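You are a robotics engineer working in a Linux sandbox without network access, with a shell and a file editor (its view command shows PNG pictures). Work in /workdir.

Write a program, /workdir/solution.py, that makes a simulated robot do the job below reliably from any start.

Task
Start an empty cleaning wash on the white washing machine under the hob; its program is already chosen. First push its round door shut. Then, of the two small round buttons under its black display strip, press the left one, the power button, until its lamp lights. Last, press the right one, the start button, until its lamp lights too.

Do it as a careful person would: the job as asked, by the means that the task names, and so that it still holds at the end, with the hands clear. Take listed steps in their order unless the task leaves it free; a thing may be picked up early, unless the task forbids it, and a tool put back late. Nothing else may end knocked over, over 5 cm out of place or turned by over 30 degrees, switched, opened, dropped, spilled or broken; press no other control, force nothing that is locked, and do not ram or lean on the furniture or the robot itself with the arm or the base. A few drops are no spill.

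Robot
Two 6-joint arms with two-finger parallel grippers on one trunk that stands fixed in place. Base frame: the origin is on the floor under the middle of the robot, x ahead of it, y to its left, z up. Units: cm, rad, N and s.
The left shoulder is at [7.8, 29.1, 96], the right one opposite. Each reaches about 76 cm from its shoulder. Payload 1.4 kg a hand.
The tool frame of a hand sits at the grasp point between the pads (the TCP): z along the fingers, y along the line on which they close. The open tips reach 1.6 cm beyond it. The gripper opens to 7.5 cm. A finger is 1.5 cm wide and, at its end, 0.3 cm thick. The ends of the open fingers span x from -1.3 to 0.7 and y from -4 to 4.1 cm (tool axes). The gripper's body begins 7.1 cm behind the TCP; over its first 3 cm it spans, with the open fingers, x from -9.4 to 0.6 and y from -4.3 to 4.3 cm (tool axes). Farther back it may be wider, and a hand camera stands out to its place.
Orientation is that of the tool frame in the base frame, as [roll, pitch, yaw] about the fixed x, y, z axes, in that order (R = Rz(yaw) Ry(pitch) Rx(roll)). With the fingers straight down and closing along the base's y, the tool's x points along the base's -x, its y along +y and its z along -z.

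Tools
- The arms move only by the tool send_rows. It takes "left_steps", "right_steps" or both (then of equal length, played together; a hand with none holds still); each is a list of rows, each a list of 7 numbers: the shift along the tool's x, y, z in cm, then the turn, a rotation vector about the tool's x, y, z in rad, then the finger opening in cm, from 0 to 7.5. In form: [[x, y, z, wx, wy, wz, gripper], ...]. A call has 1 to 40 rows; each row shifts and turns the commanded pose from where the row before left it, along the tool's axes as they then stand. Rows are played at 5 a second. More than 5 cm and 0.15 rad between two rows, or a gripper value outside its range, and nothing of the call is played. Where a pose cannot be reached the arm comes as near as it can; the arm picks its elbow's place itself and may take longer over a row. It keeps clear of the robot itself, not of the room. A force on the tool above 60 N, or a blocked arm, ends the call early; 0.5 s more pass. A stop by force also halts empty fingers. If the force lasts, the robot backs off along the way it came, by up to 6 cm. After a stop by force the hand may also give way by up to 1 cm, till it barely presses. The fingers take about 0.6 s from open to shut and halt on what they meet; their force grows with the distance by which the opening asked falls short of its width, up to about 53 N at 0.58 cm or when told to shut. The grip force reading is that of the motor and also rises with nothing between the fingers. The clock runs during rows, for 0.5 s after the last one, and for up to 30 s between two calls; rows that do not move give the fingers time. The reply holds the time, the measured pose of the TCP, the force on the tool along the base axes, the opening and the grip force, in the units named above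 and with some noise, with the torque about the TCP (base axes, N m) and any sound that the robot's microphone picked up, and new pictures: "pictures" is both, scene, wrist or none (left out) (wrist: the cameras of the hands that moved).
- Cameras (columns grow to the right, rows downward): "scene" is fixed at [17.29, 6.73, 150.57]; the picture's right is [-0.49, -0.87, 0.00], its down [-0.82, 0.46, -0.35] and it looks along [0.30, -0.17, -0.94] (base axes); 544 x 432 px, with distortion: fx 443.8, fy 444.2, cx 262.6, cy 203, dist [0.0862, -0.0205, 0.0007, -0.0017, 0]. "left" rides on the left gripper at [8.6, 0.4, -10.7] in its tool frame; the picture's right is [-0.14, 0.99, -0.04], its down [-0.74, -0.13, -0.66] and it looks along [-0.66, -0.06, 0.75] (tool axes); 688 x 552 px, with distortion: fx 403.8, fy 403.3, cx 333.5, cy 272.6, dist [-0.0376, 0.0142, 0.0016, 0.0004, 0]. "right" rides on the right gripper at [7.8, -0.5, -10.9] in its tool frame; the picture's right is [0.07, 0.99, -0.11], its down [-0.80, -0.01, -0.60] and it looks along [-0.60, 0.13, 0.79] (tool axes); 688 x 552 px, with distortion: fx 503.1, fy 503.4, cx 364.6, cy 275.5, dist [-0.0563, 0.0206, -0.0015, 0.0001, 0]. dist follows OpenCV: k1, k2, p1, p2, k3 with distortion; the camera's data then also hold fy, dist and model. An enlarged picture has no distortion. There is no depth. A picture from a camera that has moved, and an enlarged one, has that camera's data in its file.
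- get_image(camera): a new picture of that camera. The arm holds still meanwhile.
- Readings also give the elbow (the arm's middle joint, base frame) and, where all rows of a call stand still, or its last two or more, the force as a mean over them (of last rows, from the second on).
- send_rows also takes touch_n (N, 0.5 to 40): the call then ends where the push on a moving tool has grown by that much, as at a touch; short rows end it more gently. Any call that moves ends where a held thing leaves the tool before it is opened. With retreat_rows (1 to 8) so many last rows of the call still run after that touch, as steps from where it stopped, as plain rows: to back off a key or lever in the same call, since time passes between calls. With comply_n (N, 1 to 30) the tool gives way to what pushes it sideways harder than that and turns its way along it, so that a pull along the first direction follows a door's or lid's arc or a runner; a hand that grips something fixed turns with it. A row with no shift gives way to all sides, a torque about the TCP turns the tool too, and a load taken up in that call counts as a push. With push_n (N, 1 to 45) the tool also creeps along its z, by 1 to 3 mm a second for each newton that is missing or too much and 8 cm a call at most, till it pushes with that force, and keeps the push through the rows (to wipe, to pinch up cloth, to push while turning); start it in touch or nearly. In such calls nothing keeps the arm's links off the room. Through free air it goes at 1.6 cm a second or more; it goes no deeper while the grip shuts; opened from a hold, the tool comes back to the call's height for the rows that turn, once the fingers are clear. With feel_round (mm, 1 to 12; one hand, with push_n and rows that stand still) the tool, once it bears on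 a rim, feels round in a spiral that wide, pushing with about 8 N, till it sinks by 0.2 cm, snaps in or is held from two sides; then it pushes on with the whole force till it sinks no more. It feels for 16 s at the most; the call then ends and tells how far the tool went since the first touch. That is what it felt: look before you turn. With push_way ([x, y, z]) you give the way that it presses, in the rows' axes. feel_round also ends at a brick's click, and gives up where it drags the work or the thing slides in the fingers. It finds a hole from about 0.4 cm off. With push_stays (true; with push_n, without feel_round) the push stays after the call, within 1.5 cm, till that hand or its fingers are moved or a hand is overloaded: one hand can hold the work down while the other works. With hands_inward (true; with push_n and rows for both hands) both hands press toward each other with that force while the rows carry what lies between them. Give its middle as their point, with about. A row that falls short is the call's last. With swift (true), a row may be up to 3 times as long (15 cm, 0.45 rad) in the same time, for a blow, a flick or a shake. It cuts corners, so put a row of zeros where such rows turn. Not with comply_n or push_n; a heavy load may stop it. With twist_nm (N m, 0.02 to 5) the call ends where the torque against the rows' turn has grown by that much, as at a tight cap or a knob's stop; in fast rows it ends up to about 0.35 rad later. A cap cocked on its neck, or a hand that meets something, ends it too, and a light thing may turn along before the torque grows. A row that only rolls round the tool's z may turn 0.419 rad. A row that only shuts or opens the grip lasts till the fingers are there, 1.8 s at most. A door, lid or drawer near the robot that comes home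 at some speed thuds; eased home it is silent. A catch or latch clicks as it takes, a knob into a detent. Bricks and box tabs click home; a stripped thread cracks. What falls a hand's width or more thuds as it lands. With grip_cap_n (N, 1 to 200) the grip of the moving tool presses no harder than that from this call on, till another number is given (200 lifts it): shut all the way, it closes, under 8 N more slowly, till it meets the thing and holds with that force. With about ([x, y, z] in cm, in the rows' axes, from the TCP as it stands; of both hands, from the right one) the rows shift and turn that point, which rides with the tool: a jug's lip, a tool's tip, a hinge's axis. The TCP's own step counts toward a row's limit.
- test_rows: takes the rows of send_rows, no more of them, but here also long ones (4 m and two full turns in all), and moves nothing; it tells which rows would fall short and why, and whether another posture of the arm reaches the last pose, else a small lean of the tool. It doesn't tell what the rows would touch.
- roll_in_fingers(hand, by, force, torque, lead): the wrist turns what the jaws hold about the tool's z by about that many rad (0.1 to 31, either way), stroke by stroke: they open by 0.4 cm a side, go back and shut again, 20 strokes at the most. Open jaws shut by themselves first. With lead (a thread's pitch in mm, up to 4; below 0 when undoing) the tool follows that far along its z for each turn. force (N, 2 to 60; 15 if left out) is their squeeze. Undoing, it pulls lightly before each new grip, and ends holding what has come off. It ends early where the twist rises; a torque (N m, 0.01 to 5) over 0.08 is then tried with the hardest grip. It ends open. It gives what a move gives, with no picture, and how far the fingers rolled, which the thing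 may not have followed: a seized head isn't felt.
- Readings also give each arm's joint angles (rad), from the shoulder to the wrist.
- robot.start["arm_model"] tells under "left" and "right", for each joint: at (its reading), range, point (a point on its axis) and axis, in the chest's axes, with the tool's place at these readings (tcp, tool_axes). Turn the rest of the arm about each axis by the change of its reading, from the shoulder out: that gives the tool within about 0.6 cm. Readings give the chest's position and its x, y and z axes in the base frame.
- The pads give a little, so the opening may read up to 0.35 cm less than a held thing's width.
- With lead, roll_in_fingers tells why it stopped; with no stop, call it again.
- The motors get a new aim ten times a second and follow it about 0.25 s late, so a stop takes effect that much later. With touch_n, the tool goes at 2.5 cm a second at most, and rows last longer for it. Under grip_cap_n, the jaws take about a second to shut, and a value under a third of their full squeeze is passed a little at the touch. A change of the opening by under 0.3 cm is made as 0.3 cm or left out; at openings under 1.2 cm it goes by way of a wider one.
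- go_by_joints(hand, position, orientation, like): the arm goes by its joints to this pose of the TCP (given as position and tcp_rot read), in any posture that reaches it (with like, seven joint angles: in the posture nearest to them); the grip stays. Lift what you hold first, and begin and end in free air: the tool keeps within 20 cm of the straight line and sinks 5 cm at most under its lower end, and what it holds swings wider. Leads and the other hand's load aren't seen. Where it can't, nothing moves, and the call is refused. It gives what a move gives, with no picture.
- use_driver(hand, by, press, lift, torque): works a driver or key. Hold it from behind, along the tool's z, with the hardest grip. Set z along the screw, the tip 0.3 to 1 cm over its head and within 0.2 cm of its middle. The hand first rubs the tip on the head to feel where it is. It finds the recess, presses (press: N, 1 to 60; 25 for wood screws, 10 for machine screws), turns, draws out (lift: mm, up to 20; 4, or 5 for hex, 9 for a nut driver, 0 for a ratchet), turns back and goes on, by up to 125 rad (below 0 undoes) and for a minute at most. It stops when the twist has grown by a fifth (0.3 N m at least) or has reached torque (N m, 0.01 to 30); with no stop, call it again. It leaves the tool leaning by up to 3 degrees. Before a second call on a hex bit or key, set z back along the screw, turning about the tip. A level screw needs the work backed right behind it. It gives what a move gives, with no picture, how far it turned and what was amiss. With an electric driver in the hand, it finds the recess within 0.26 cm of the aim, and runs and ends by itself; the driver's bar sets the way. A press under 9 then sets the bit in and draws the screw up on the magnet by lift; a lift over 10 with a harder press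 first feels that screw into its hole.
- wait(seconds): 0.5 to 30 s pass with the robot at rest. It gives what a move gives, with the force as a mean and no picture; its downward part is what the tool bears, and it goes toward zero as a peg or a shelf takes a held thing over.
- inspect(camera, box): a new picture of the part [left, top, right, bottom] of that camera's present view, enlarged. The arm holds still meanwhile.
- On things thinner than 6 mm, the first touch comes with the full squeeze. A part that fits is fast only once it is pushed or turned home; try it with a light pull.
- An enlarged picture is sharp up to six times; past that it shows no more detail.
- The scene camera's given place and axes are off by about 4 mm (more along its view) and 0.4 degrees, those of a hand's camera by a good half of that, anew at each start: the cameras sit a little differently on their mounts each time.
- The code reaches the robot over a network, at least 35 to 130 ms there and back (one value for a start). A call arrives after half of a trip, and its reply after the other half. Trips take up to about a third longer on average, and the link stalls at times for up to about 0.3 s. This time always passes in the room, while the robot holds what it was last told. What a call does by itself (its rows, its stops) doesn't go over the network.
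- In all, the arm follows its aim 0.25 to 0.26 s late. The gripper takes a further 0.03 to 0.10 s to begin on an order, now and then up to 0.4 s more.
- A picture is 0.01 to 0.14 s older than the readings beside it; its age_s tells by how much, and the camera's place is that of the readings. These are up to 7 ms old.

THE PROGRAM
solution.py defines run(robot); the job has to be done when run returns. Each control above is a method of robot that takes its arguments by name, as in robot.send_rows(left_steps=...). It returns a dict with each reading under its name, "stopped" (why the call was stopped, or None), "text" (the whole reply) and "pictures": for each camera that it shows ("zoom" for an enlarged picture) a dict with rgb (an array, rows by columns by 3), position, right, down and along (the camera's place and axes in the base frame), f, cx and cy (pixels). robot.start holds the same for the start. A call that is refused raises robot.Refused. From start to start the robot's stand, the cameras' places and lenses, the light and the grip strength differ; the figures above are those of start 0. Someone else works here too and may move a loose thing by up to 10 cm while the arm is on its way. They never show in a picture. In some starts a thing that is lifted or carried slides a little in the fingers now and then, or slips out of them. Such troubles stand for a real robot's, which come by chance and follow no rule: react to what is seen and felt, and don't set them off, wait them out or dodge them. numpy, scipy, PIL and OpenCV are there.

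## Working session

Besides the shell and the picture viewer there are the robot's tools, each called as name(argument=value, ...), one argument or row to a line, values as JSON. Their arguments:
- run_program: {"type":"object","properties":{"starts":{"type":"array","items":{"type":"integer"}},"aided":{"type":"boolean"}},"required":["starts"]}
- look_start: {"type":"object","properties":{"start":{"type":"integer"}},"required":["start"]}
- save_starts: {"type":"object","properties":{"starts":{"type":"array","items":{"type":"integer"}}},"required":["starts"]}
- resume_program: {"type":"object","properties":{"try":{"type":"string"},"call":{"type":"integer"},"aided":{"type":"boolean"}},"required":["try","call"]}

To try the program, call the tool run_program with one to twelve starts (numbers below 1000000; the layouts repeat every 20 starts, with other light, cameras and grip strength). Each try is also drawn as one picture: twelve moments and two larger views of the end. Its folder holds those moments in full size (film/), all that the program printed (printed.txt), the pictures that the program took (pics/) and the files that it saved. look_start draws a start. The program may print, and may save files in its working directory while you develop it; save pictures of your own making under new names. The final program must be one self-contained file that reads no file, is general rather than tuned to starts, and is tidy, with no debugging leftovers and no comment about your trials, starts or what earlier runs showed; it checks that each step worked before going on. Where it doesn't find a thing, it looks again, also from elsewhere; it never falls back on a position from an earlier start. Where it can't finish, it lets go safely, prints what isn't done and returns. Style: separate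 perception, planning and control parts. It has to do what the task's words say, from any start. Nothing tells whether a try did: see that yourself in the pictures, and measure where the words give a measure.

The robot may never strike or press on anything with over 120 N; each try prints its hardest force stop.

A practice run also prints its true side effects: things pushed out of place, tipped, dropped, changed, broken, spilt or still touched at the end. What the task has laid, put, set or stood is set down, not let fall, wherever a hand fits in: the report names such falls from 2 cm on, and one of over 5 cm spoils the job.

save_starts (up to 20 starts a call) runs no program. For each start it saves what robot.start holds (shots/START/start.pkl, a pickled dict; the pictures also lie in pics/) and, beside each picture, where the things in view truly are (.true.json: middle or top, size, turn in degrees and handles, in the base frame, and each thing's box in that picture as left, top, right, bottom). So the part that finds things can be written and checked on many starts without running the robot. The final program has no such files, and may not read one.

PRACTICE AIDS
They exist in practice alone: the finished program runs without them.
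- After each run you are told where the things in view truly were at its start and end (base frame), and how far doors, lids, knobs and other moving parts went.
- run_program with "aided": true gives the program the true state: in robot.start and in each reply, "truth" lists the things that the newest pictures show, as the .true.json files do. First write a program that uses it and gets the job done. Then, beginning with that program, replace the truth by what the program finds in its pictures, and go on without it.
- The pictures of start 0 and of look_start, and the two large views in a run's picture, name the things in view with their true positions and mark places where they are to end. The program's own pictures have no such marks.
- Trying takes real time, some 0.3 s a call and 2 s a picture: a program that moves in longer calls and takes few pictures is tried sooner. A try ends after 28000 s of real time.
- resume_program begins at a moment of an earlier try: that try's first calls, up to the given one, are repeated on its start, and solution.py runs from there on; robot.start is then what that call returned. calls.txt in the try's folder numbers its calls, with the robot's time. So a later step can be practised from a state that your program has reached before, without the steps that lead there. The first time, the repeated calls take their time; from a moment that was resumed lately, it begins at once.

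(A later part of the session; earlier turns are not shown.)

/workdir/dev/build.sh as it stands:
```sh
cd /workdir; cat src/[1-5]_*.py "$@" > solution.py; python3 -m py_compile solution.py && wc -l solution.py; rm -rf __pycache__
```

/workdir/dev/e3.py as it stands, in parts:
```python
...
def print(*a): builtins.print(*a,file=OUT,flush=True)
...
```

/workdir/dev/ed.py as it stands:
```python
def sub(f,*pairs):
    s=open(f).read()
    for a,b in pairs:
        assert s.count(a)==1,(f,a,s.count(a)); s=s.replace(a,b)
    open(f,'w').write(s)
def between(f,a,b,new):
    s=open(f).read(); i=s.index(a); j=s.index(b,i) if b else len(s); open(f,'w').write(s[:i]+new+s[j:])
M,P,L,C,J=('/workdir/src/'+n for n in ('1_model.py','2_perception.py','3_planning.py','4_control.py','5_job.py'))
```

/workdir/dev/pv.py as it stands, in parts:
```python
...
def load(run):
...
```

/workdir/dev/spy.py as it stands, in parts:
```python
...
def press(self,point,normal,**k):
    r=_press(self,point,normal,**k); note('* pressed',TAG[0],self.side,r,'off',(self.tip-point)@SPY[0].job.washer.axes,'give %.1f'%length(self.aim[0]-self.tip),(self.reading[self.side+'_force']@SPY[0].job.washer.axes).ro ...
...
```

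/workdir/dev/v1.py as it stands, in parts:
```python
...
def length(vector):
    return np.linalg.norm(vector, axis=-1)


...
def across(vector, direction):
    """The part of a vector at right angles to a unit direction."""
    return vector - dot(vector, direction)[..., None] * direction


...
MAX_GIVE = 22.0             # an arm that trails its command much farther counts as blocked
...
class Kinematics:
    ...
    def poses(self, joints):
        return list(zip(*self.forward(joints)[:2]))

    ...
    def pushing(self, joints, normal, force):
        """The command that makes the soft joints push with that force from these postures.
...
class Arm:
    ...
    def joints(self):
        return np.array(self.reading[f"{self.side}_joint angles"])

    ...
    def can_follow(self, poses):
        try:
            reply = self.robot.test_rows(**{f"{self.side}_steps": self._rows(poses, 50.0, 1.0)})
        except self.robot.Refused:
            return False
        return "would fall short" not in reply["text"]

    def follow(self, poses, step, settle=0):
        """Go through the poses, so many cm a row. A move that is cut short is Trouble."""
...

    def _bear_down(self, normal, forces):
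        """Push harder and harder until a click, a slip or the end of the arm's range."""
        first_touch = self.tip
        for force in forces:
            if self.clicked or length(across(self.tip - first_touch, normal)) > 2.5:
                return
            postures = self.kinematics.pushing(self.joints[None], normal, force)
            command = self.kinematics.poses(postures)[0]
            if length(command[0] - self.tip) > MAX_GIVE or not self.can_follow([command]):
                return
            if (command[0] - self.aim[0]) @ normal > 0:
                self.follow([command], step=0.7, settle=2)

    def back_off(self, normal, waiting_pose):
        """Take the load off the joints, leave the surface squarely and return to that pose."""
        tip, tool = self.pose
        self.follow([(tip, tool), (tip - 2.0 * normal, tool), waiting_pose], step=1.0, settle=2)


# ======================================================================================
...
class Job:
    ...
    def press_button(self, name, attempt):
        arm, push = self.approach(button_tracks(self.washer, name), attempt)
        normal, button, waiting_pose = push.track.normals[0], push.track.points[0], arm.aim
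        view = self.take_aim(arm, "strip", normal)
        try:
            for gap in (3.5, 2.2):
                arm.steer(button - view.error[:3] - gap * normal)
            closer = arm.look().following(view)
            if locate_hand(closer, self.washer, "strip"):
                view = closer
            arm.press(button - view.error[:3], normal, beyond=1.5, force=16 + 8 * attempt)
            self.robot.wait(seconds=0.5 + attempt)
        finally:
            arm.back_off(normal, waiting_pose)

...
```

View /workdir/dev/v020.png

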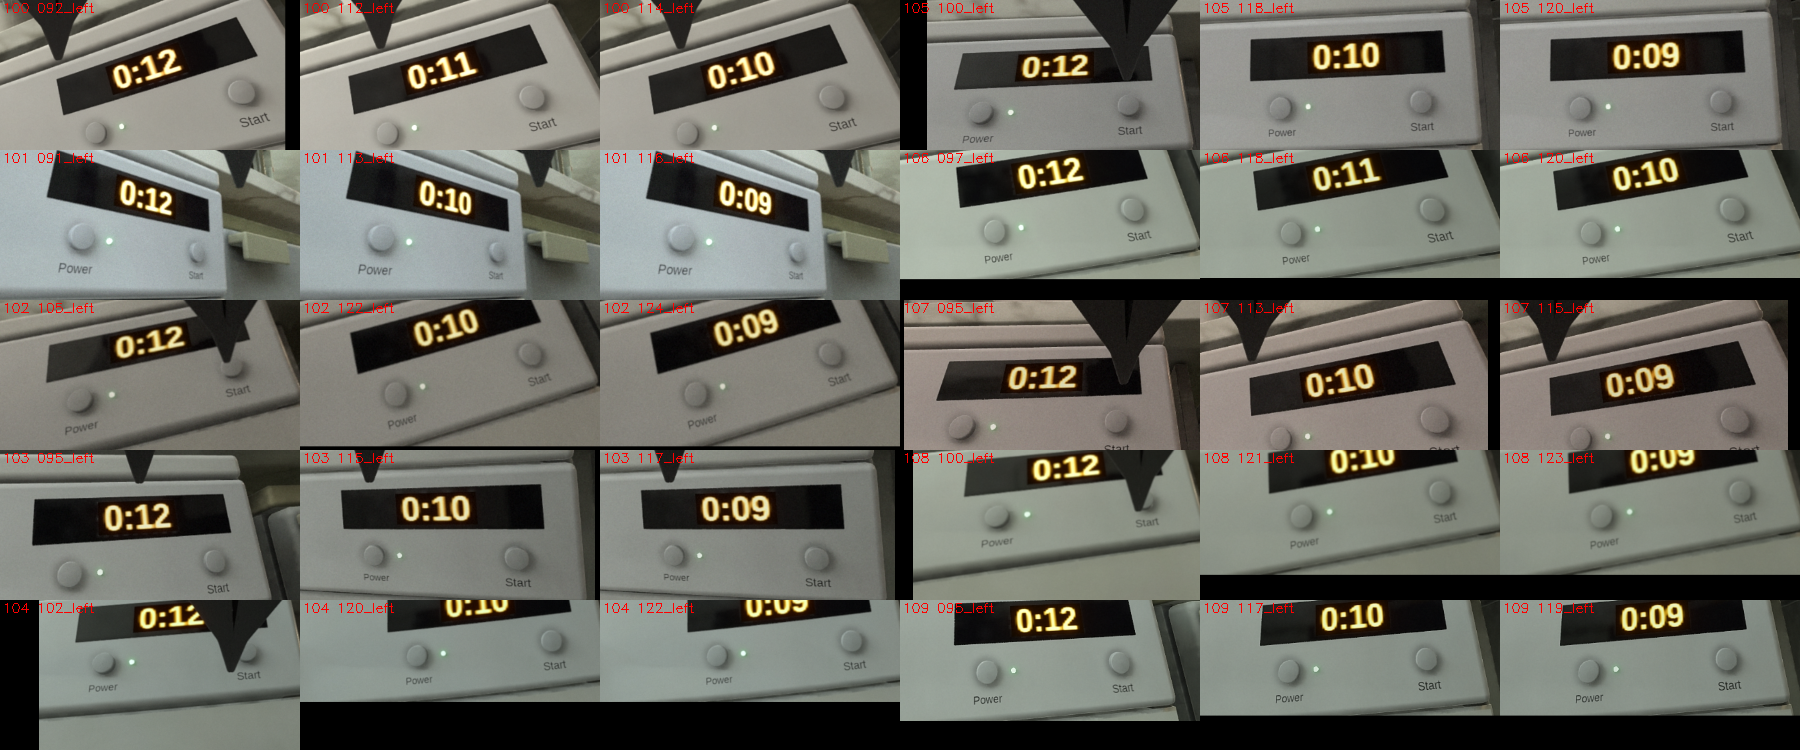

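View /workdir/runs/020_start102/film.png

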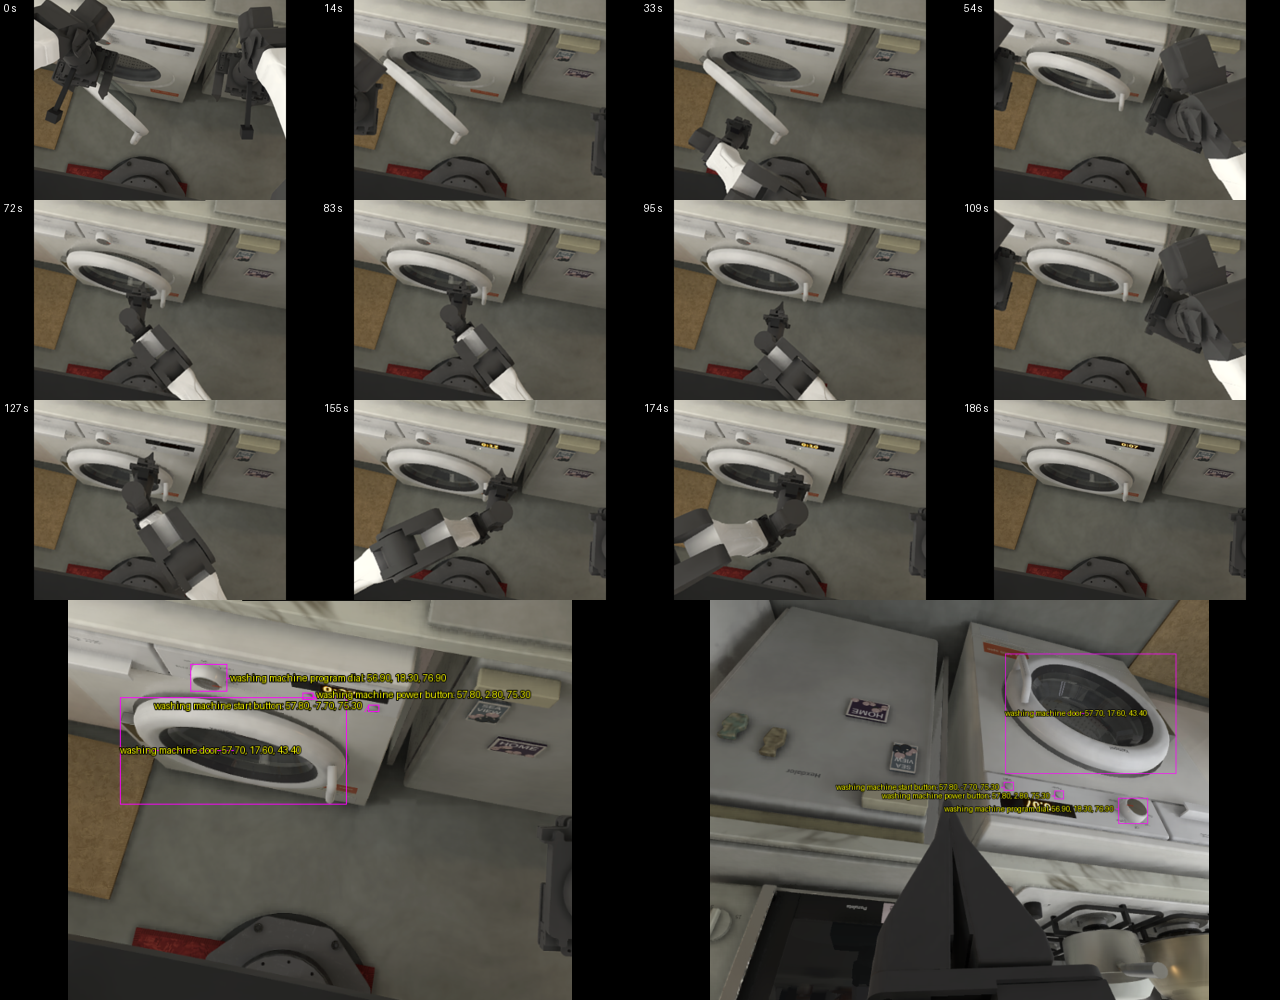

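```bash
cd /workdir && python3 - <<'E'
import sys; sys.path.insert(0,'dev')
from ed import *
between(C,'    def _bear_down(','    def back_off(','''    def _bear_down(self, normal, forces):
        """Push harder and harder until a click, a slip or the end of the arm's range."""
        first_touch = self.tip
        for force in forces:
            slipped = length(across(self.tip - first_touch, normal)) > 2.5
            if self.clicked or slipped or not self.exert(normal, force):
                return

    def exert(self, normal, force):
        """Raise the push on what the tip touches to that force; False if the arm can't."""
        postures = self.kinematics.pushing(self.joints[None], normal, force)
        command = self.kinematics.poses(postures)[0]
        if length(command[0] - self.tip) > MAX_GIVE or not self.can_follow([command]):
            return False
        if (command[0] - self.aim[0]) @ normal > 0:
            self.follow([command], step=0.7, settle=2)
        return True

''')
sub(J,('''            arm.press(button - view.error[:3], normal, beyond=1.5, force=16 + 8 * attempt)
''','''            if arm.press(button - view.error[:3], normal, beyond=1.5, force=16 + 8 * attempt):
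                arm.exert(normal, 12)       # past the click, to the end of its travel
'''))
E
sh dev/build.sh dev/spy.py
```

```text
1136 solution.py
```

run_program(
  starts=[100,102,50,51,56,57],
  aided=true,
)

```text
start 100: the program ran to its end; ended at 167 s after 102 calls; force stops 0; side effects: none; picture: runs/021_start100/film.png
truly, at the start (base frame, cm): washing machine door middle [65.6, 9.4, 43.9], turned to 30.0 degrees (shut 0.0, open 130.0); washing machine power button middle [63.6, -11.7, 75.7], slid to -0.0 (shut 0.0, open 0.2); washing machine start button middle [56.9, -19.8, 75.7], slid to -0.0 (shut 0.0, open 0.2); microwave door middle [54.8, -50.0, 105.2], turned to 0.0 degrees (shut 0.0, open 95.0); quilted pot grip middle [68.7, -28.2, 92.6]; seaside fridge magnet middle [49.6, -39.8, 65.6], turned -130.0 degrees; gas hob front left knob middle [77.1, -23.1, 92.7], turned to 0.0 degrees (shut 0.0, open 160.0)
truly, at the end (base frame, cm): washing machine door middle [73.1, -0.4, 43.9], turned to 0.0 degrees (shut 0.0, open 130.0); washing machine power button middle [63.6, -11.7, 75.7], slid to -0.0 (shut 0.0, open 0.2); washing machine start button middle [56.9, -19.8, 75.7], slid to -0.0 (shut 0.0, open 0.2); microwave door middle [54.8, -50.0, 105.2], turned to 0.0 degrees (shut 0.0, open 95.0); quilted pot grip middle [68.7, -28.2, 92.6]
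truly, parts that move: washing machine door turns from 0 (shut) to 130 (open) degrees: 30 at the start, -0 to 30 on the way, 0 at the end; washing machine power button slides from 0 (shut) to 2 (open) mm: -0 at the start, -0 to 1.8 on the way, -0 at the end; washing machine start button slides from 0 (shut) to 2 (open) mm: -0 at the start, -0 to 2 on the way, -0 at the end; microwave door turns from 0 (shut) to 95 (open) degrees: 0 at the start, 0 to 0 on the way, 0 at the end; gas hob front left knob turns from 0 (shut) to 160 (open) degrees: 0 at the start, 0 to 0 on the way, 0 at the end; microwave power dial turns from 0 (shut) to 180 (open) degrees: 180 at the start, 180 to 180 on the way, 180 at the end; microwave timer dial turns from 0 (shut) to 240 (open) degrees: 0 at the start, 0 to 0 on the way, 0 at the end; washing machine program dial turns from 0 (shut) to 315 (open) degrees: 90 at the start, 90 to 90 on the way, 90 at the end
The door is shut, the power lamp is lit and the display is counting down.

start 102: the program ran to its end; ended at 189 s after 108 calls; force stops 0; side effects: none; picture: runs/021_start102/film.png
truly, at the start (base frame, cm): washing machine door middle [45.7, 20.3, 43.4], turned to 30.0 degrees (shut 0.0, open 130.0); washing machine power button middle [57.8, 2.8, 75.3], slid to -0.0 (shut 0.0, open 0.2); washing machine start button middle [57.8, -7.7, 75.3], slid to -0.0 (shut 0.0, open 0.2); washing machine program dial middle [56.9, 18.3, 76.9], turned to 90.0 degrees (shut 0.0, open 315.0); seaside fridge magnet middle [65.1, -27.7, 65.2], turned -90.0 degrees; washing machine soap drawer middle [66.0, 36.4, 76.2], slid to 0.0 (shut 0.0, open 20.0)
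truly, at the end (base frame, cm): washing machine door middle [57.7, 17.6, 43.4], turned to 0.0 degrees (shut 0.0, open 130.0); washing machine power button middle [57.8, 2.8, 75.3], slid to -0.0 (shut 0.0, open 0.2); washing machine start button middle [57.8, -7.7, 75.3], slid to -0.0 (shut 0.0, open 0.2); washing machine program dial middle [56.9, 18.3, 76.9], turned to 90.0 degrees (shut 0.0, open 315.0)
truly, parts that move: washing machine door turns from 0 (shut) to 130 (open) degrees: 30 at the start, -0 to 30 on the way, 0 at the end; washing machine power button slides from 0 (shut) to 2 (open) mm: -0 at the start, -0 to 2 on the way, -0 at the end; washing machine start button slides from 0 (shut) to 2 (open) mm: -0 at the start, -0 to 2 on the way, -0 at the end; washing machine program dial turns from 0 (shut) to 315 (open) degrees: 90 at the start, 90 to 90 on the way, 90 at the end; washing machine soap drawer slides from 0 (shut) to 200 (open) mm: 0 at the start, 0 to 0 on the way, 0 at the end; washing machine drum turns from 0 (shut) to 120 (open) degrees: 0 at the start, 0 to 0 on the way, 0 at the end; gas hob front left knob turns from 0 (shut) to 160 (open) degrees: 0 at the start, 0 to 0 on the way, 0 at the end; microwave door turns from 0 (shut) to 95 (open) degrees: 0 at the start, 0 to 0 on the way, 0 at the end
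The door is shut, the power lamp is lit and the display is counting down.

start 50: the program ran to its end; ended at 166 s after 101 calls; force stops 0; side effects: none; picture: runs/021_start50/film.png
truly, at the start (base frame, cm): washing machine door middle [59.7, 2.4, 44.9], turned to 30.0 degrees (shut 0.0, open 130.0); washing machine power button middle [55.5, -18.4, 76.7], slid to -0.0 (shut 0.0, open 0.2); washing machine start button middle [47.9, -25.7, 76.7], slid to -0.0 (shut 0.0, open 0.2); microwave door middle [42.6, -55.6, 106.2], turned to 0.0 degrees (shut 0.0, open 95.0); washing machine program dial middle [66.1, -7.1, 78.3], turned to 90.0 degrees (shut 0.0, open 315.0); seaside fridge magnet middle [38.5, -44.8, 66.7], turned -136.0 degrees
truly, at the end (base frame, cm): washing machine door middle [66.1, -8.1, 44.9], turned to 0.0 degrees (shut 0.0, open 130.0); washing machine power button middle [55.5, -18.4, 76.7], slid to -0.0 (shut 0.0, open 0.2); washing machine start button middle [47.9, -25.7, 76.7], slid to -0.0 (shut 0.0, open 0.2); microwave door middle [42.6, -55.6, 106.2], turned to 0.0 degrees (shut 0.0, open 95.0); quilted pot grip middle [58.7, -35.3, 93.6]; gas hob front left knob middle [67.7, -31.1, 93.7], turned to 0.0 degrees (shut 0.0, open 160.0)
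truly, parts that move: washing machine door turns from 0 (shut) to 130 (open) degrees: 30 at the start, -0 to 30 on the way, 0 at the end; washing machine power button slides from 0 (shut) to 2 (open) mm: -0 at the start, -0 to 2 on the way, -0 at the end; washing machine start button slides from 0 (shut) to 2 (open) mm: -0 at the start, -0 to 2 on the way, -0 at the end; microwave door turns from 0 (shut) to 95 (open) degrees: 0 at the start, 0 to 0 on the way, 0 at the end; washing machine program dial turns from 0 (shut) to 315 (open) degrees: 90 at the start, 90 to 90 on the way, 90 at the end; microwave power dial turns from 0 (shut) to 180 (open) degrees: 180 at the start, 180 to 180 on the way, 180 at the end; microwave timer dial turns from 0 (shut) to 240 (open) degrees: 0 at the start, 0 to 0 on the way, 0 at the end; gas hob front left knob turns from 0 (shut) to 160 (open) degrees: 0 at the start, 0 to 0 on the way, 0 at the end
The door is shut, the power lamp is lit and the display is counting down.

start 51: the program ran to its end; ended at 166 s after 88 calls; force stops 0; side effects: none; picture: runs/021_start51/film.png
truly, at the start (base frame, cm): washing machine door middle [59.5, -1.9, 44.4], turned to 30.0 degrees (shut 0.0, open 130.0); washing machine power button middle [53.6, -22.3, 76.2], slid to -0.0 (shut 0.0, open 0.2); washing machine start button middle [45.5, -29.0, 76.2], slid to -0.0 (shut 0.0, open 0.2); quilted pot grip middle [55.5, -39.4, 93.1]; microwave door middle [37.8, -58.3, 105.7], turned to 0.0 degrees (shut 0.0, open 95.0); gas hob front left knob middle [64.7, -36.0, 93.2], turned to 0.0 degrees (shut 0.0, open 160.0); seaside fridge magnet middle [34.6, -47.3, 66.2], turned -141.0 degrees; washing machine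 program dial middle [65.1, -11.9, 77.8], turned to 90.0 degrees (shut 0.0, open 315.0)
truly, at the end (base frame, cm): washing machine door middle [65.0, -13.0, 44.4], turned to 0.0 degrees (shut 0.0, open 130.0); washing machine power button middle [53.6, -22.3, 76.2], slid to -0.0 (shut 0.0, open 0.2); washing machine start button middle [45.5, -29.0, 76.2], slid to -0.0 (shut 0.0, open 0.2); quilted pot grip middle [55.5, -39.4, 93.1]; microwave door middle [37.8, -58.3, 105.7], turned to 0.0 degrees (shut 0.0, open 95.0); gas hob front left knob middle [64.7, -36.0, 93.2], turned to 0.0 degrees (shut 0.0, open 160.0)
truly, parts that move: washing machine door turns from 0 (shut) to 130 (open) degrees: 30 at the start, -0 to 30 on the way, 0 at the end; washing machine power button slides from 0 (shut) to 2 (open) mm: -0 at the start, -0 to 1.9 on the way, -0 at the end; washing machine start button slides from 0 (shut) to 2 (open) mm: -0 at the start, -0 to 2 on the way, -0 at the end; microwave door turns from 0 (shut) to 95 (open) degrees: 0 at the start, 0 to 0 on the way, 0 at the end; gas hob front left knob turns from 0 (shut) to 160 (open) degrees: 0 at the start, 0 to 0 on the way, 0 at the end; washing machine program dial turns from 0 (shut) to 315 (open) degrees: 90 at the start, 90 to 90 on the way, 90 at the end; washing machine soap drawer slides from 0 (shut) to 200 (open) mm: 0 at the start, 0 to 0 on the way, 0 at the end; washing machine drum turns from 0 (shut) to 120 (open) degrees: 0 at the start, 0 to 0 on the way, 0 at the end
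Attempt broken off: the left hand fell short.
The door is shut, the power lamp is lit and the display is counting down.

start 56: the program ran to its end; ended at 172 s after 108 calls; force stops 0; side effects: none; picture: runs/021_start56/film.png
truly, at the start (base frame, cm): washing machine door middle [58.1, 5.2, 44.3], turned to 30.0 degrees (shut 0.0, open 130.0); washing machine power button middle [56.1, -16.0, 76.2], slid to -0.0 (shut 0.0, open 0.2); washing machine start button middle [49.3, -24.0, 76.2], slid to -0.0 (shut 0.0, open 0.2); quilted pot grip middle [61.1, -32.4, 93.0]; seaside fridge magnet middle [42.0, -44.0, 66.1], turned -130.0 degrees; washing machine program dial middle [65.4, -3.6, 77.8], turned to 90.0 degrees (shut 0.0, open 315.0)
truly, at the end (base frame, cm): washing machine door middle [65.5, -4.6, 44.3], turned to 0.0 degrees (shut 0.0, open 130.0); washing machine power button middle [56.1, -16.0, 76.2], slid to -0.0 (shut 0.0, open 0.2); washing machine start button middle [49.3, -24.0, 76.2], slid to -0.0 (shut 0.0, open 0.2); microwave door middle [47.2, -54.3, 105.6], turned to 0.0 degrees (shut 0.0, open 95.0); quilted pot grip middle [61.1, -32.4, 93.0]; gas hob front left knob middle [69.6, -27.3, 93.1], turned to 0.0 degrees (shut 0.0, open 160.0)
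truly, parts that move: washing machine door turns from 0 (shut) to 130 (open) degrees: 30 at the start, -0 to 30 on the way, 0 at the end; washing machine power button slides from 0 (shut) to 2 (open) mm: -0 at the start, -0 to 1.6 on the way, -0 at the end; washing machine start button slides from 0 (shut) to 2 (open) mm: -0 at the start, -0 to 2 on the way, -0 at the end; washing machine program dial turns from 0 (shut) to 315 (open) degrees: 90 at the start, 90 to 90 on the way, 90 at the end; microwave door turns from 0 (shut) to 95 (open) degrees: 0 at the start, 0 to 0 on the way, 0 at the end; microwave timer dial turns from 0 (shut) to 240 (open) degrees: 0 at the start, 0 to 0 on the way, 0 at the end; microwave power dial turns from 0 (shut) to 180 (open) degrees: 180 at the start, 180 to 180 on the way, 180 at the end; gas hob front left knob turns from 0 (shut) to 160 (open) degrees: 0 at the start, 0 to 0 on the way, 0 at the end
The door is shut, the power lamp is lit and the display is counting down.

start 57: the program ran to its end; ended at 180 s after 103 calls; force stops 0; side effects: none; picture: runs/021_start57/film.png
truly, at the start (base frame, cm): washing machine door middle [58.5, 10.0, 43.4], turned to 30.0 degrees (shut 0.0, open 130.0); washing machine power button middle [55.5, -11.0, 75.3], slid to -0.0 (shut 0.0, open 0.2); washing machine start button middle [48.3, -18.8, 75.3], slid to -0.0 (shut 0.0, open 0.2); quilted pot grip middle [59.7, -27.7, 92.2]; seaside fridge magnet middle [40.1, -38.4, 65.2], turned -133.0 degrees; washing machine program dial middle [65.4, 0.9, 76.9], turned to 90.0 degrees (shut 0.0, open 315.0); microwave door middle [44.8, -48.9, 104.8], turned to 0.0 degrees (shut 0.0, open 95.0)
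truly, at the end (base frame, cm): washing machine door middle [65.5, -0.2, 43.4], turned to 0.0 degrees (shut 0.0, open 130.0); washing machine power button middle [55.5, -11.0, 75.3], slid to -0.0 (shut 0.0, open 0.2); washing machine start button middle [48.3, -18.8, 75.3], slid to -0.0 (shut 0.0, open 0.2); microwave door middle [44.8, -48.9, 104.8], turned to 0.0 degrees (shut 0.0, open 95.0); quilted pot grip middle [59.7, -27.7, 92.2]; gas hob front left knob middle [68.4, -23.0, 92.3], turned to 0.0 degrees (shut 0.0, open 160.0); seaside fridge magnet middle [40.1, -38.4, 65.2], turned -133.0 degrees
truly, parts that move: washing machine door turns from 0 (shut) to 130 (open) degrees: 30 at the start, -0 to 30 on the way, 0 at the end; washing machine power button slides from 0 (shut) to 2 (open) mm: -0 at the start, -0 to 2 on the way, -0 at the end; washing machine start button slides from 0 (shut) to 2 (open) mm: -0 at the start, -0 to 1.6 on the way, -0 at the end; washing machine program dial turns from 0 (shut) to 315 (open) degrees: 90 at the start, 90 to 90 on the way, 90 at the end; microwave door turns from 0 (shut) to 95 (open) degrees: 0 at the start, 0 to 0 on the way, 0 at the end; microwave power dial turns from 0 (shut) to 180 (open) degrees: 180 at the start, 180 to 180 on the way, 180 at the end; microwave timer dial turns from 0 (shut) to 240 (open) degrees: 0 at the start, 0 to 0 on the way, 0 at the end; gas hob front left knob turns from 0 (shut) to 160 (open) degrees: 0 at the start, 0 to 0 on the way, 0 at the end
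The door is shut, the power lamp is lit and the display is counting down.
```

```bash
cd /workdir && for d in runs/021_*; do echo $d; grep -B2 -A2 -E "pressed press" $d/out.txt | cut -c1-140; grep -E "lamp_is|digits_d|False|test:" $d/out.txt; done
```

```text
runs/021_start100
_touch left 121.1 [-0.19  0.7   0.12] F [-6. -0.  5.]   [-0.0, -0.0, -0.0]
_touch left 122.0 [0.06 0.71 0.  ] F [-6. -1.  4.] click  [-0.0, 0.12, -0.0]
* pressed press_button_power left True off [ 0.18  0.06 -0.03] give 0.8 [-6. -1.  4.]
press_button_power left 123.8 [0.18 0.52 0.18] F [-6.  0.  2.]   [-0.0, 0.18, -0.0]
press_button_power left 127.6 [-6.72 -0.07 -0.71] F [ 4.  1. -5.]   [-0.0, -0.0, -0.0]
--
_touch left 146.0 [ 0.05 -9.96 -0.  ] F [-6. -0.  4.]   [-0.0, -0.0, -0.0]
_touch left 147.0 [ 0.3  -9.96  0.03] F [-6. -0.  4.] click  [0.0, -0.0, 0.16]
* pressed press_button_start left True off [ 0.25 -0.   -0.02] give 0.9 [-6. -0.  4.]
press_button_start left 148.7 [ 0.4  -9.92  0.17] F [-7.  0.  1.]   [0.0, -0.0, 0.2]
press_button_start left 152.5 [ -6.91 -10.41  -0.77] F [ 5.  0. -5.]   [0.0, -0.0, -0.0]
* lamp_is_lit True 1.5 0.409
* digits_differ True 0.0918
runs/021_start102
_touch right 133.7 [ 0.05  0.3  -0.16] F [-5. -4.  4.]   [-0.0, 0.06, -0.0]
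_touch right 134.8 [ 0.17  0.27 -0.16] F [-5. -3.  5.] click  [-0.0, 0.16, -0.0]
* pressed press_button_power right True off [ 0.47  0.03 -0.  ] give 0.9 [-5. -3.  5.]
press_button_power right 136.9 [ 0.4   0.03 -0.11] F [-11.  -1.   3.]   [-0.0, 0.2, -0.0]
press_button_power right 141.0 [-6.55 -0.29 -0.56] F [ 3.  2. -5.]   [-0.0, -0.0, -0.0]
--
_touch left 168.7 [ -1.57 -10.6    1.7 ] F [-5.  4.  4.]   [0.0, -0.0, 0.06]
_touch left 169.7 [ -1.48 -10.6    1.7 ] F [-6.  4.  5.] click  [0.0, -0.0, 0.15]
* pressed press_button_start left True off [-0.22  0.06 -0.03] give 0.8 [-6.  4.  5.]
press_button_start left 171.9 [ -1.18 -10.26   1.72] F [-9. -1.  1.]   [0.0, -0.0, 0.2]
press_button_start left 176.0 [ -6.46 -10.19  -0.36] F [ 3. -3. -3.]   [0.0, -0.0, -0.0]
* lamp_is_lit True 1.43 0.411
* digits_differ True 0.092
runs/021_start50
_touch left 119.9 [-1.06 -1.23  2.24] F [-5.  0.  2.]   [-0.0, -0.0, -0.0]
_touch left 120.8 [-0.86 -1.24  2.26] F [-10.   1.   5.] click  [-0.0, 0.15, -0.0]
* pressed press_button_power left True off [-0.04 -0.03 -0.01] give 0.8 [-10.   1.   5.]
press_button_power left 122.7 [-0.79 -1.11  2.39] F [-11.  -0.   2.]   [-0.0, 0.2, -0.0]
press_button_power left 126.5 [-6.57 -0.18 -0.78] F [ 4. -1. -4.]   [-0.0, -0.0, -0.0]
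--
_touch left 145.4 [ -1.09 -11.62   2.39] F [-5.  0.  3.]   [-0.0, -0.0, -0.0]
_touch left 146.4 [ -0.84 -11.53   2.38] F [-10.   1.   5.] click  [0.0, -0.0, 0.19]
* pressed press_button_start left True off [0.13 0.01 0.03] give 0.9 [-10.   1.   5.]
press_button_start left 148.2 [ -0.76 -11.39   2.47] F [-13.   0.   3.]   [0.0, -0.0, 0.2]
press_button_start left 152.0 [ -6.56 -10.58  -0.57] F [ 4. -1. -4.]   [0.0, -0.0, -0.0]
* lamp_is_lit True 1.62 0.379
* digits_differ True 0.0988
runs/021_start51
_touch left 114.9 [ 1.49  0.76 -2.27] F [-5.  0.  5.]   [-0.0, -0.0, -0.0]
_touch left 115.9 [ 1.73  0.77 -2.14] F [-6. -1.  4.] click  [-0.0, 0.1, -0.0]
* pressed press_button_power left True off [-0.09  0.    0.11] give 3.6 [-6. -1.  4.]
press_button_power left 118.4 [ 1.88  0.48 -1.11] F [ 6.  1. -7.]   [-0.0, 0.19, -0.0]
press_button_power left 122.5 [-6.29 -0.04  1.57] F [ 3.  1. -4.]   [-0.0, -0.0, -0.0]
--
_touch left 143.2 [ 1.74 -9.52 -2.11] F [-7.  1.  4.]   [0.0, -0.0, 0.08]
_touch left 144.2 [ 1.89 -9.55 -2.1 ] F [-8.  0.  5.] click  [0.0, -0.0, 0.2]
* pressed press_button_start left True off [ 0.23 -0.01 -0.01] give 3.3 [-8.  0.  5.]
press_button_start left 146.7 [ 1.85 -9.46 -1.94] F [ 3. -1. -5.]   [0.0, -0.0, 0.14]
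press_button_start left 151.0 [ -6.28 -10.57   1.36] F [ 5. -0. -5.]   [0.0, -0.0, -0.0]
* lamp_is_lit True 1.6 0.381
* digits_differ True 0.0148
runs/021_start56
_touch left 123.8 [-0.98 -1.28  2.25] F [-9.  0.  5.]   [-0.0, 0.04, -0.0]
_touch left 124.8 [-0.84 -1.29  2.24] F [-12.   1.   6.] click  [-0.0, 0.14, -0.0]
* pressed press_button_power left True off [ 0.53 -0.01  0.03] give 1.0 [-12.   1.   6.]
press_button_power left 126.5 [-0.78 -1.14  2.37] F [-8. -1.  2.]   [-0.0, 0.16, -0.0]
press_button_power left 130.6 [-6.6  -0.19 -0.67] F [ 3. -1. -3.]   [-0.0, -0.0, -0.0]
--
_touch left 151.1 [ -1.04 -11.94   2.39] F [-8.  2.  4.]   [-0.0, -0.0, 0.04]
_touch left 152.1 [ -0.86 -11.97   2.35] F [-10.   2.   5.] click  [0.0, -0.0, 0.2]
* pressed press_button_start left True off [ 0.68  0.01 -0.03] give 0.8 [-10.   2.   5.]
press_button_start left 153.9 [ -0.8  -11.71   2.46] F [-11.  -0.   2.]   [0.0, -0.0, 0.2]
press_button_start left 157.9 [ -6.7  -10.5   -0.88] F [ 4. -1. -5.]   [0.0, -0.0, -0.0]
* lamp_is_lit True 1.47 0.421
* digits_differ True 0.0838
runs/021_start57
_touch left 127.9 [-1.29 -0.41  2.01] F [-4.  0.  3.]   [-0.0, -0.0, -0.0]
_touch left 128.9 [-1.13 -0.36  1.98] F [-5.  0.  3.] click  [-0.0, 0.13, -0.0]
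* pressed press_button_power left True off [ 0.02 -0.05 -0.05] give 0.7 [-5.  0.  3.]
press_button_power left 131.1 [-0.96 -0.38  2.12] F [-8. -0.  2.]   [-0.0, 0.2, -0.0]
press_button_power left 135.2 [-6.62 -0.21 -0.62] F [ 3. -1. -4.]   [-0.0, -0.0, -0.0]
--
_touch left 156.3 [ -1.15 -10.75   2.18] F [-4.  1.  4.]   [-0.0, -0.0, 0.01]
_touch left 157.3 [ -1.04 -10.76   2.19] F [-7.  0.  4.] click  [0.0, -0.0, 0.11]
* pressed press_button_start left True off [ 0.15 -0.01 -0.03] give 0.7 [-7.  0.  4.]
press_button_start left 159.4 [ -0.93 -10.61   2.29] F [-8.  1.  1.]   [0.0, -0.0, 0.16]
press_button_start left 163.8 [ -6.55 -10.31  -0.39] F [ 3.  0. -3.]   [0.0, -0.0, -0.0]
* lamp_is_lit True 1.51 0.413
* digits_differ True 0.0128
```

```bash
cd /workdir && cat > dev/integ.py <<'E'
import pickle,sys,numpy as np
from scipy.spatial.transform import Rotation as Ro
np.set_printoptions(precision=2,suppress=True)
for d,h in zip(sys.argv[1::2],sys.argv[2::2]):
    L=pickle.load(open(d+'/log.pkl','rb')); s=L[0][1]; p=np.array(s[h+'_position'],float); R=Ro.from_euler('xyz',s[h+'_tcp_rot']); print(d); out=[]; hit=[]
    for t,r in L[1:]:
        rows=r['kw'].get(h+'_steps')
        if not rows: continue
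        for w in rows: p=p+R.apply(w[:3]); R=R*Ro.from_rotvec(w[3:6])
        m=[l for l in r['text'].split('\n') if 'out of reach' in l]
        if m: hit.append(len(out))
        out.append((t,r['time'],len(rows),np.array(r[h+'_position']),p-r[h+'_position'],np.degrees((R*Ro.from_euler('xyz',r[h+'_tcp_rot']).inv()).as_rotvec()),m,r['stopped'] or ''))
    for i,o in enumerate(out):
        if any(-3<i-k<3 for k in hit) or (o[3][2]>100): print(*o)
E
python3 dev/integ.py runs/021_start51 left runs/018_start2 right; grep -E "swing|survey|measure|latch|door" runs/021_start51/out.txt | cut -c1-170 | head -30
```

```text
runs/021_start51
search 3.8 8 [ 29.    26.3  106.16] [ 0.04 -0.13  0.21] [ 0.5  -0.51  0.42] [] 
survey 12.8 17 [ 26.34  17.39 104.35] [-0.14  0.01  0.07] [ 0.23 -0.23  0.38] [] 
survey 46.6 33 [ 31.41  17.48 104.03] [-0.17 -0.    0.39] [ 0.05 -0.49  0.17] [] 
_touch 75.6 5 [ 52.34 -15.5   56.51] [ 2.3  -1.79  4.19] [-1.91 -2.94  1.94] [] 
_touch 77.4 6 [ 52.64 -15.99  56.87] [ 3.2  -1.92  6.37] [-4.44 -6.18  2.64] [] 
latch_door 79.2 20 [ 52.77 -15.84  57.  ] [-5.77  7.15  1.8 ] [ 0.68 -2.66  5.83] ['left hand out of reach, approached as far as the arm can: row 6 (row 6: joint 2 at its end (1 is at the shoulder); short by 1.0 cm and 0.017 rad)'] 
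survey 87.5 37 [ 29.91  17.64 104.44] [-9.86  3.97  1.02] [2.94 0.76 5.41] [] 
press_button_power 103.6 26 [ 48.82 -15.25  77.94] [-6.9   6.35 -0.55] [ 2.25 -0.37  4.87] [] 
 166.2 31 [ 27.24  26.64 105.86] [-10.34   3.36   1.53] [ 2.33 -0.01  4.86] [] 
runs/018_start2
search 2.2 8 [ 29.13 -26.07 106.16] [-0.09 -0.1   0.21] [ 0.26 -0.37 -0.06] [] 
search 12.9 1 [ 29.13 -26.08 106.16] [-0.09 -0.09  0.21] [ 0.26 -0.37 -0.06] [] 
search 22.8 16 [ 29.11 -26.1  106.19] [-0.07 -0.07  0.18] [0.04 0.29 0.14] [] 
search 28.5 1 [ 29.11 -26.1  106.19] [-0.07 -0.07  0.18] [0.04 0.29 0.14] [] 
survey 50.2 17 [ 26.76 -17.82 104.29] [0.09 0.06 0.2 ] [-0.55 -0.27  0.26] [] 
swing_door 68.0 30 [31.85 19.98 63.15] [-0.11 -0.41 -0.48] [-0.45 -0.58 -0.24] [] 
swing_door 73.8 23 [49.12 11.86 61.8 ] [ 0.12 -0.28 -0.52] [-0.08 -0.1   0.04] [] 
swing_door 75.4 6 [43.77 11.42 60.67] [-0.51  0.61  0.61] [ 1.03 -0.53  0.34] ["right hand out of reach, approached as far as the arm can: row 5 (row 5: the arm would meet the robot's body; short by 0.3 cm and 0.0 rad)"] 
survey 83.0 34 [ 26.64 -17.91 104.37] [-0.51 -0.12  0.04] [0.08 0.52 0.26] [] 
latch_door 94.2 21 [ 28.58 -26.39 106.12] [-0.24 -0.07  0.03] [-0.01 -0.44 -0.57] [] 
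survey 143.0 18 [ 26.35 -18.2  104.3 ] [-0.23  0.17  0.11] [-0.08  0.27  0.51] [] 
press_button_start 183.1 28 [ 28.5  -26.31 105.84] [-0.16 -0.15  0.31] [ 0.27 -0.15  0.46] [] 
* find_washer [ 53.17 -22.25  73.22] yaw -51.5 door 0.00 scale 1.000
survey left 12.8 [ 27.14  16.98 102.93] F [-2.  3. -3.]   [30.0, -0.0, -0.0]
survey right 17.1 [ 26.9  -17.14 102.94] F [-2. -2. -2.]   [30.0, -0.0, -0.0]
* measure_washer [ 53.64 -21.4   76.1 ] yaw -50.8 door 30.06 scale 1.001 (array([-0.25, -0.3 ,  0.84, -3.57, -5.05,  1.18]), [1.0, 1.0]) (array([ 0.24,  0.29, -0.85, -0.8
* survey True
swing_door right 23.4 [-11.34 -21.26  28.72] F [1. 3. 3.]   [30.0, -0.0, -0.0]
swing_door left 30.9 [-24.07  16.99 -13.31] F [-1. -1.  3.]   [30.0, -0.0, -0.0]
* locate_hand swing_door True [-2.05  1.49  2.12 -0.4  -5.15  0.39] 1.0
swing_door left 37.5 [ -4.22   9.56 -14.87] F [-0.  0. -1.]   [3.4, -0.0, -0.0]
swing_door left 39.1 [-10.82   9.51 -16.74] F [ 2.  0. -5.]   [3.4, -0.0, -0.0]
survey left 46.6 [-43.27   7.64  26.47] F [ 1.  1. -1.]   [3.4, -0.0, -0.0]
survey right 51.1 [-20.16 -17.9   26.82] F [ 0. -4. -3.]   [3.4, -0.0, -0.0]
* measure_washer [ 53.61 -21.58  75.97] yaw -50.5 door 3.48 scale 1.001 (array([-0.27, -0.25,  0.73, -2.91, -5.31,  1.45]), [1.0, 1.0]) (array([ 0.26,  0.26, -0.73, -1.2 
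* survey True
latch_door right 57.0 [-11.54 -21.06  29.06] F [1. 3. 3.]   [3.4, -0.0, -0.0]
latch_door left 64.4 [-12.42   3.23 -16.92] F [-2.  0.  5.]   [3.4, -0.0, -0.0]
* locate_hand latch_door True [-1.97  1.34  2.73 -3.12 -3.53  1.12] 1.0
latch_door left 68.3 [ -6.5    3.45 -19.48] F [-4. -0.  6.]   [3.4, -0.0, -0.0]
latch_door left 69.7 [ -4.69   3.27 -19.61] F [-6. -1.  7.]   [3.0, -0.0, -0.0]
* pressed latch_door left True off [ 0.31 -0.69  0.79] give 7.6 [-11.  -1.  -2.]
latch_door left 79.2 [ -3.31   2.76 -18.76] F [  8.   3. -12.]   [0.5, -0.0, -0.0]
survey left 87.5 [-44.34   6.94  27.08] F [2. 1. 1.]   [-0.0, -0.0, -0.0]
survey right 92.0 [-20.37 -17.75  26.94] F [ 0. -4. -4.]   [-0.0, -0.0, -0.0]
* measure_washer [ 53.7  -21.61  75.87] yaw -50.6 door 0.04 scale 1.001 (array([-0.29, -0.26,  0.83, -3.23, -5.27,  1.35]), [1.0, 1.0]) (array([ 0.29,  0.26, -0.83, -1.09
* survey True
* door_is_shut True
```

```bash
cd /workdir && sed -n '/locate_hand latch/,/pressed latch/p' runs/021_start51/out.txt | cut -c1-170; python3 - <<'E'
import pickle,numpy as np
L=pickle.load(open('runs/021_start51/log.pkl','rb'))
print(L[0][1]['arm_model']['left']['range'])
for t,r in L[1:]:
    if 64<r.get('time',0)<80 and 'left_steps' in r['kw']: print(t,r['time'],r['left_joint angles'],np.sum(r['kw']['left_steps'],0).round(3))
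E
grep -h "pressed latch" runs/01[5-6]_*/out.txt runs/021_*/out.txt | cut -c1-120
```

```text
* locate_hand latch_door True [-1.97  1.34  2.73 -3.12 -3.53  1.12] 1.0
latch_door left 68.3 [ -6.5    3.45 -19.48] F [-4. -0.  6.]   [3.4, -0.0, -0.0]
latch_door left 69.7 [ -4.69   3.27 -19.61] F [-6. -1.  7.]   [3.0, -0.0, -0.0]
_touch left 71.1 [ -4.36   3.18 -19.5 ] F [-5. -0.  2.]   [2.4, -0.0, -0.0]
_touch left 72.4 [ -4.2    3.11 -19.43] F [-5. -0. -1.]   [2.2, -0.0, -0.0]
_touch left 74.0 [ -3.94   2.95 -19.33] F [-16.  -1.   6.]   [1.8, -0.0, -0.0]
_touch left 75.6 [ -3.85   2.71 -19.19] F [-22.  -2.   8.]   [1.7, -0.0, -0.0]
_touch left 77.4 [ -3.28   2.55 -18.87] F [-11.  -1.  -2.] click  [0.5, -0.0, -0.0]
* pressed latch_door left True off [ 0.31 -0.69  0.79] give 7.6 [-11.  -1.  -2.]
[[-2.58309, 3.01942], [-1.53589, 2.05949], [0.0, 0.0], [0.03491, 3.05433], [-1.53589, 1.53589], [0.03491, 3.10669], [-2.05949, 2.05949]]
latch_door 64.4 [0.688, 1.721, 0.0, 1.429, -1.391, 1.34, -0.035] [-17.241  -4.698  52.997   0.241  -1.09    0.396   0.   ]
latch_door 68.3 [0.709, 1.939, 0.0, 0.892, -1.073, 1.36, -0.031] [ 2.174e+00  3.980e-01  6.008e+00 -2.000e-03  2.100e-02 -1.600e-02
  0.000e+00]
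latch_door 69.7 [0.717, 2.026, 0.0, 0.677, -0.951, 1.368, -0.033] [-1.950e-01 -4.500e-02  1.766e+00 -2.000e-03 -1.000e-03  0.000e+00
  0.000e+00]
_touch 71.1 [0.719, 2.049, 0.0, 0.627, -0.93, 1.367, -0.031] [-1.068e+00  1.360e-01  7.600e-01 -1.000e-03 -2.300e-02  5.000e-03
  0.000e+00]
_touch 72.4 [0.721, 2.061, 0.0, 0.6, -0.923, 1.367, -0.028] [-0.625  0.122  0.53  -0.    -0.01   0.002  0.   ]
_touch 74.0 [0.719, 2.086, 0.0, 0.55, -0.904, 1.349, -0.028] [-2.038e+00  3.060e-01  1.060e+00 -1.000e-03 -3.000e-02  6.000e-03
  0.000e+00]
_touch 75.6 [0.707, 2.1, 0.0, 0.51, -0.878, 1.292, -0.023] [-2.146  0.003  1.02   0.031 -0.032  0.007  0.   ]
_touch 77.4 [0.693, 2.114, 0.0, 0.424, -0.773, 1.225, -0.023] [-2.624  0.647  0.967  0.04  -0.04   0.01   0.   ]
latch_door 79.2 [0.693, 2.077, 0.0, 0.487, -0.792, 1.232, -0.023] [  6.495  -2.461 -11.946  -0.067   0.114  -0.023   0.   ]
* pressed latch_door left True off [ 1.18 -0.17  0.09] give 2.3 [-23.  -1.  17.]
* pressed latch_door right True off [ 2.11 -0.72 -0.61] give 8.2 [-18.   5.  -0.]
* pressed latch_door right True off [ 1.93 -0.73  0.01] give 9.7 [-24.   3.   2.]
* pressed latch_door right True off [ 1.38 -0.23  0.05] give 5.8 [-10.   2.  -1.]
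* pressed latch_door right True off [ 2.51 -0.64 -0.18] give 9.6 [-18.   3.   1.]
* pressed latch_door right True off [ 1.97 -0.7  -0.2 ] give 8.3 [-20.   4.   2.]
* pressed latch_door right True off [ 2.75 -0.94 -0.29] give 10.6 [-23.   2.   2.]
* pressed latch_door right True off [ 2.18 -0.79 -0.1 ] give 8.3 [-21.   2.   3.]
* pressed latch_door right True off [ 2.42 -0.69 -0.23] give 10.5 [-20.   2.   1.]
* pressed latch_door right True off [ 1.54 -0.56 -0.2 ] give 7.3 [-15.   3.   1.]
* pressed latch_door right True off [ 2.64 -0.56  0.01] give 11.1 [-20.   7.  -1.]
* pressed latch_door right True off [ 2.4  -0.5  -0.01] give 10.6 [-24.   1.   4.]
* pressed latch_door right True off [ 1.85 -1.18 -0.69] give 10.7 [-20.   4.   1.]
* pressed latch_door right True off [ 2.14 -0.9  -0.02] give 8.9 [-20.   2.   2.]
* pressed latch_door right True off [ 2.08 -0.61  0.03] give 10.1 [-17.   6.  -1.]
* pressed latch_door right True off [ 1.97 -0.87  0.06] give 8.6 [-19.   4.   2.]
* pressed latch_door right True off [ 2.08 -0.65 -0.23] give 8.6 [-24.   2.   2.]
* pressed latch_door left True off [ 0.31 -0.69  0.79] give 7.6 [-11.  -1.  -2.]
* pressed latch_door right True off [ 2.21 -0.56 -0.02] give 8.1 [-21.   2.   3.]
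* pressed latch_door right True off [ 2.16 -0.48 -0.08] give 10.7 [-22.   4.  -2.]
```

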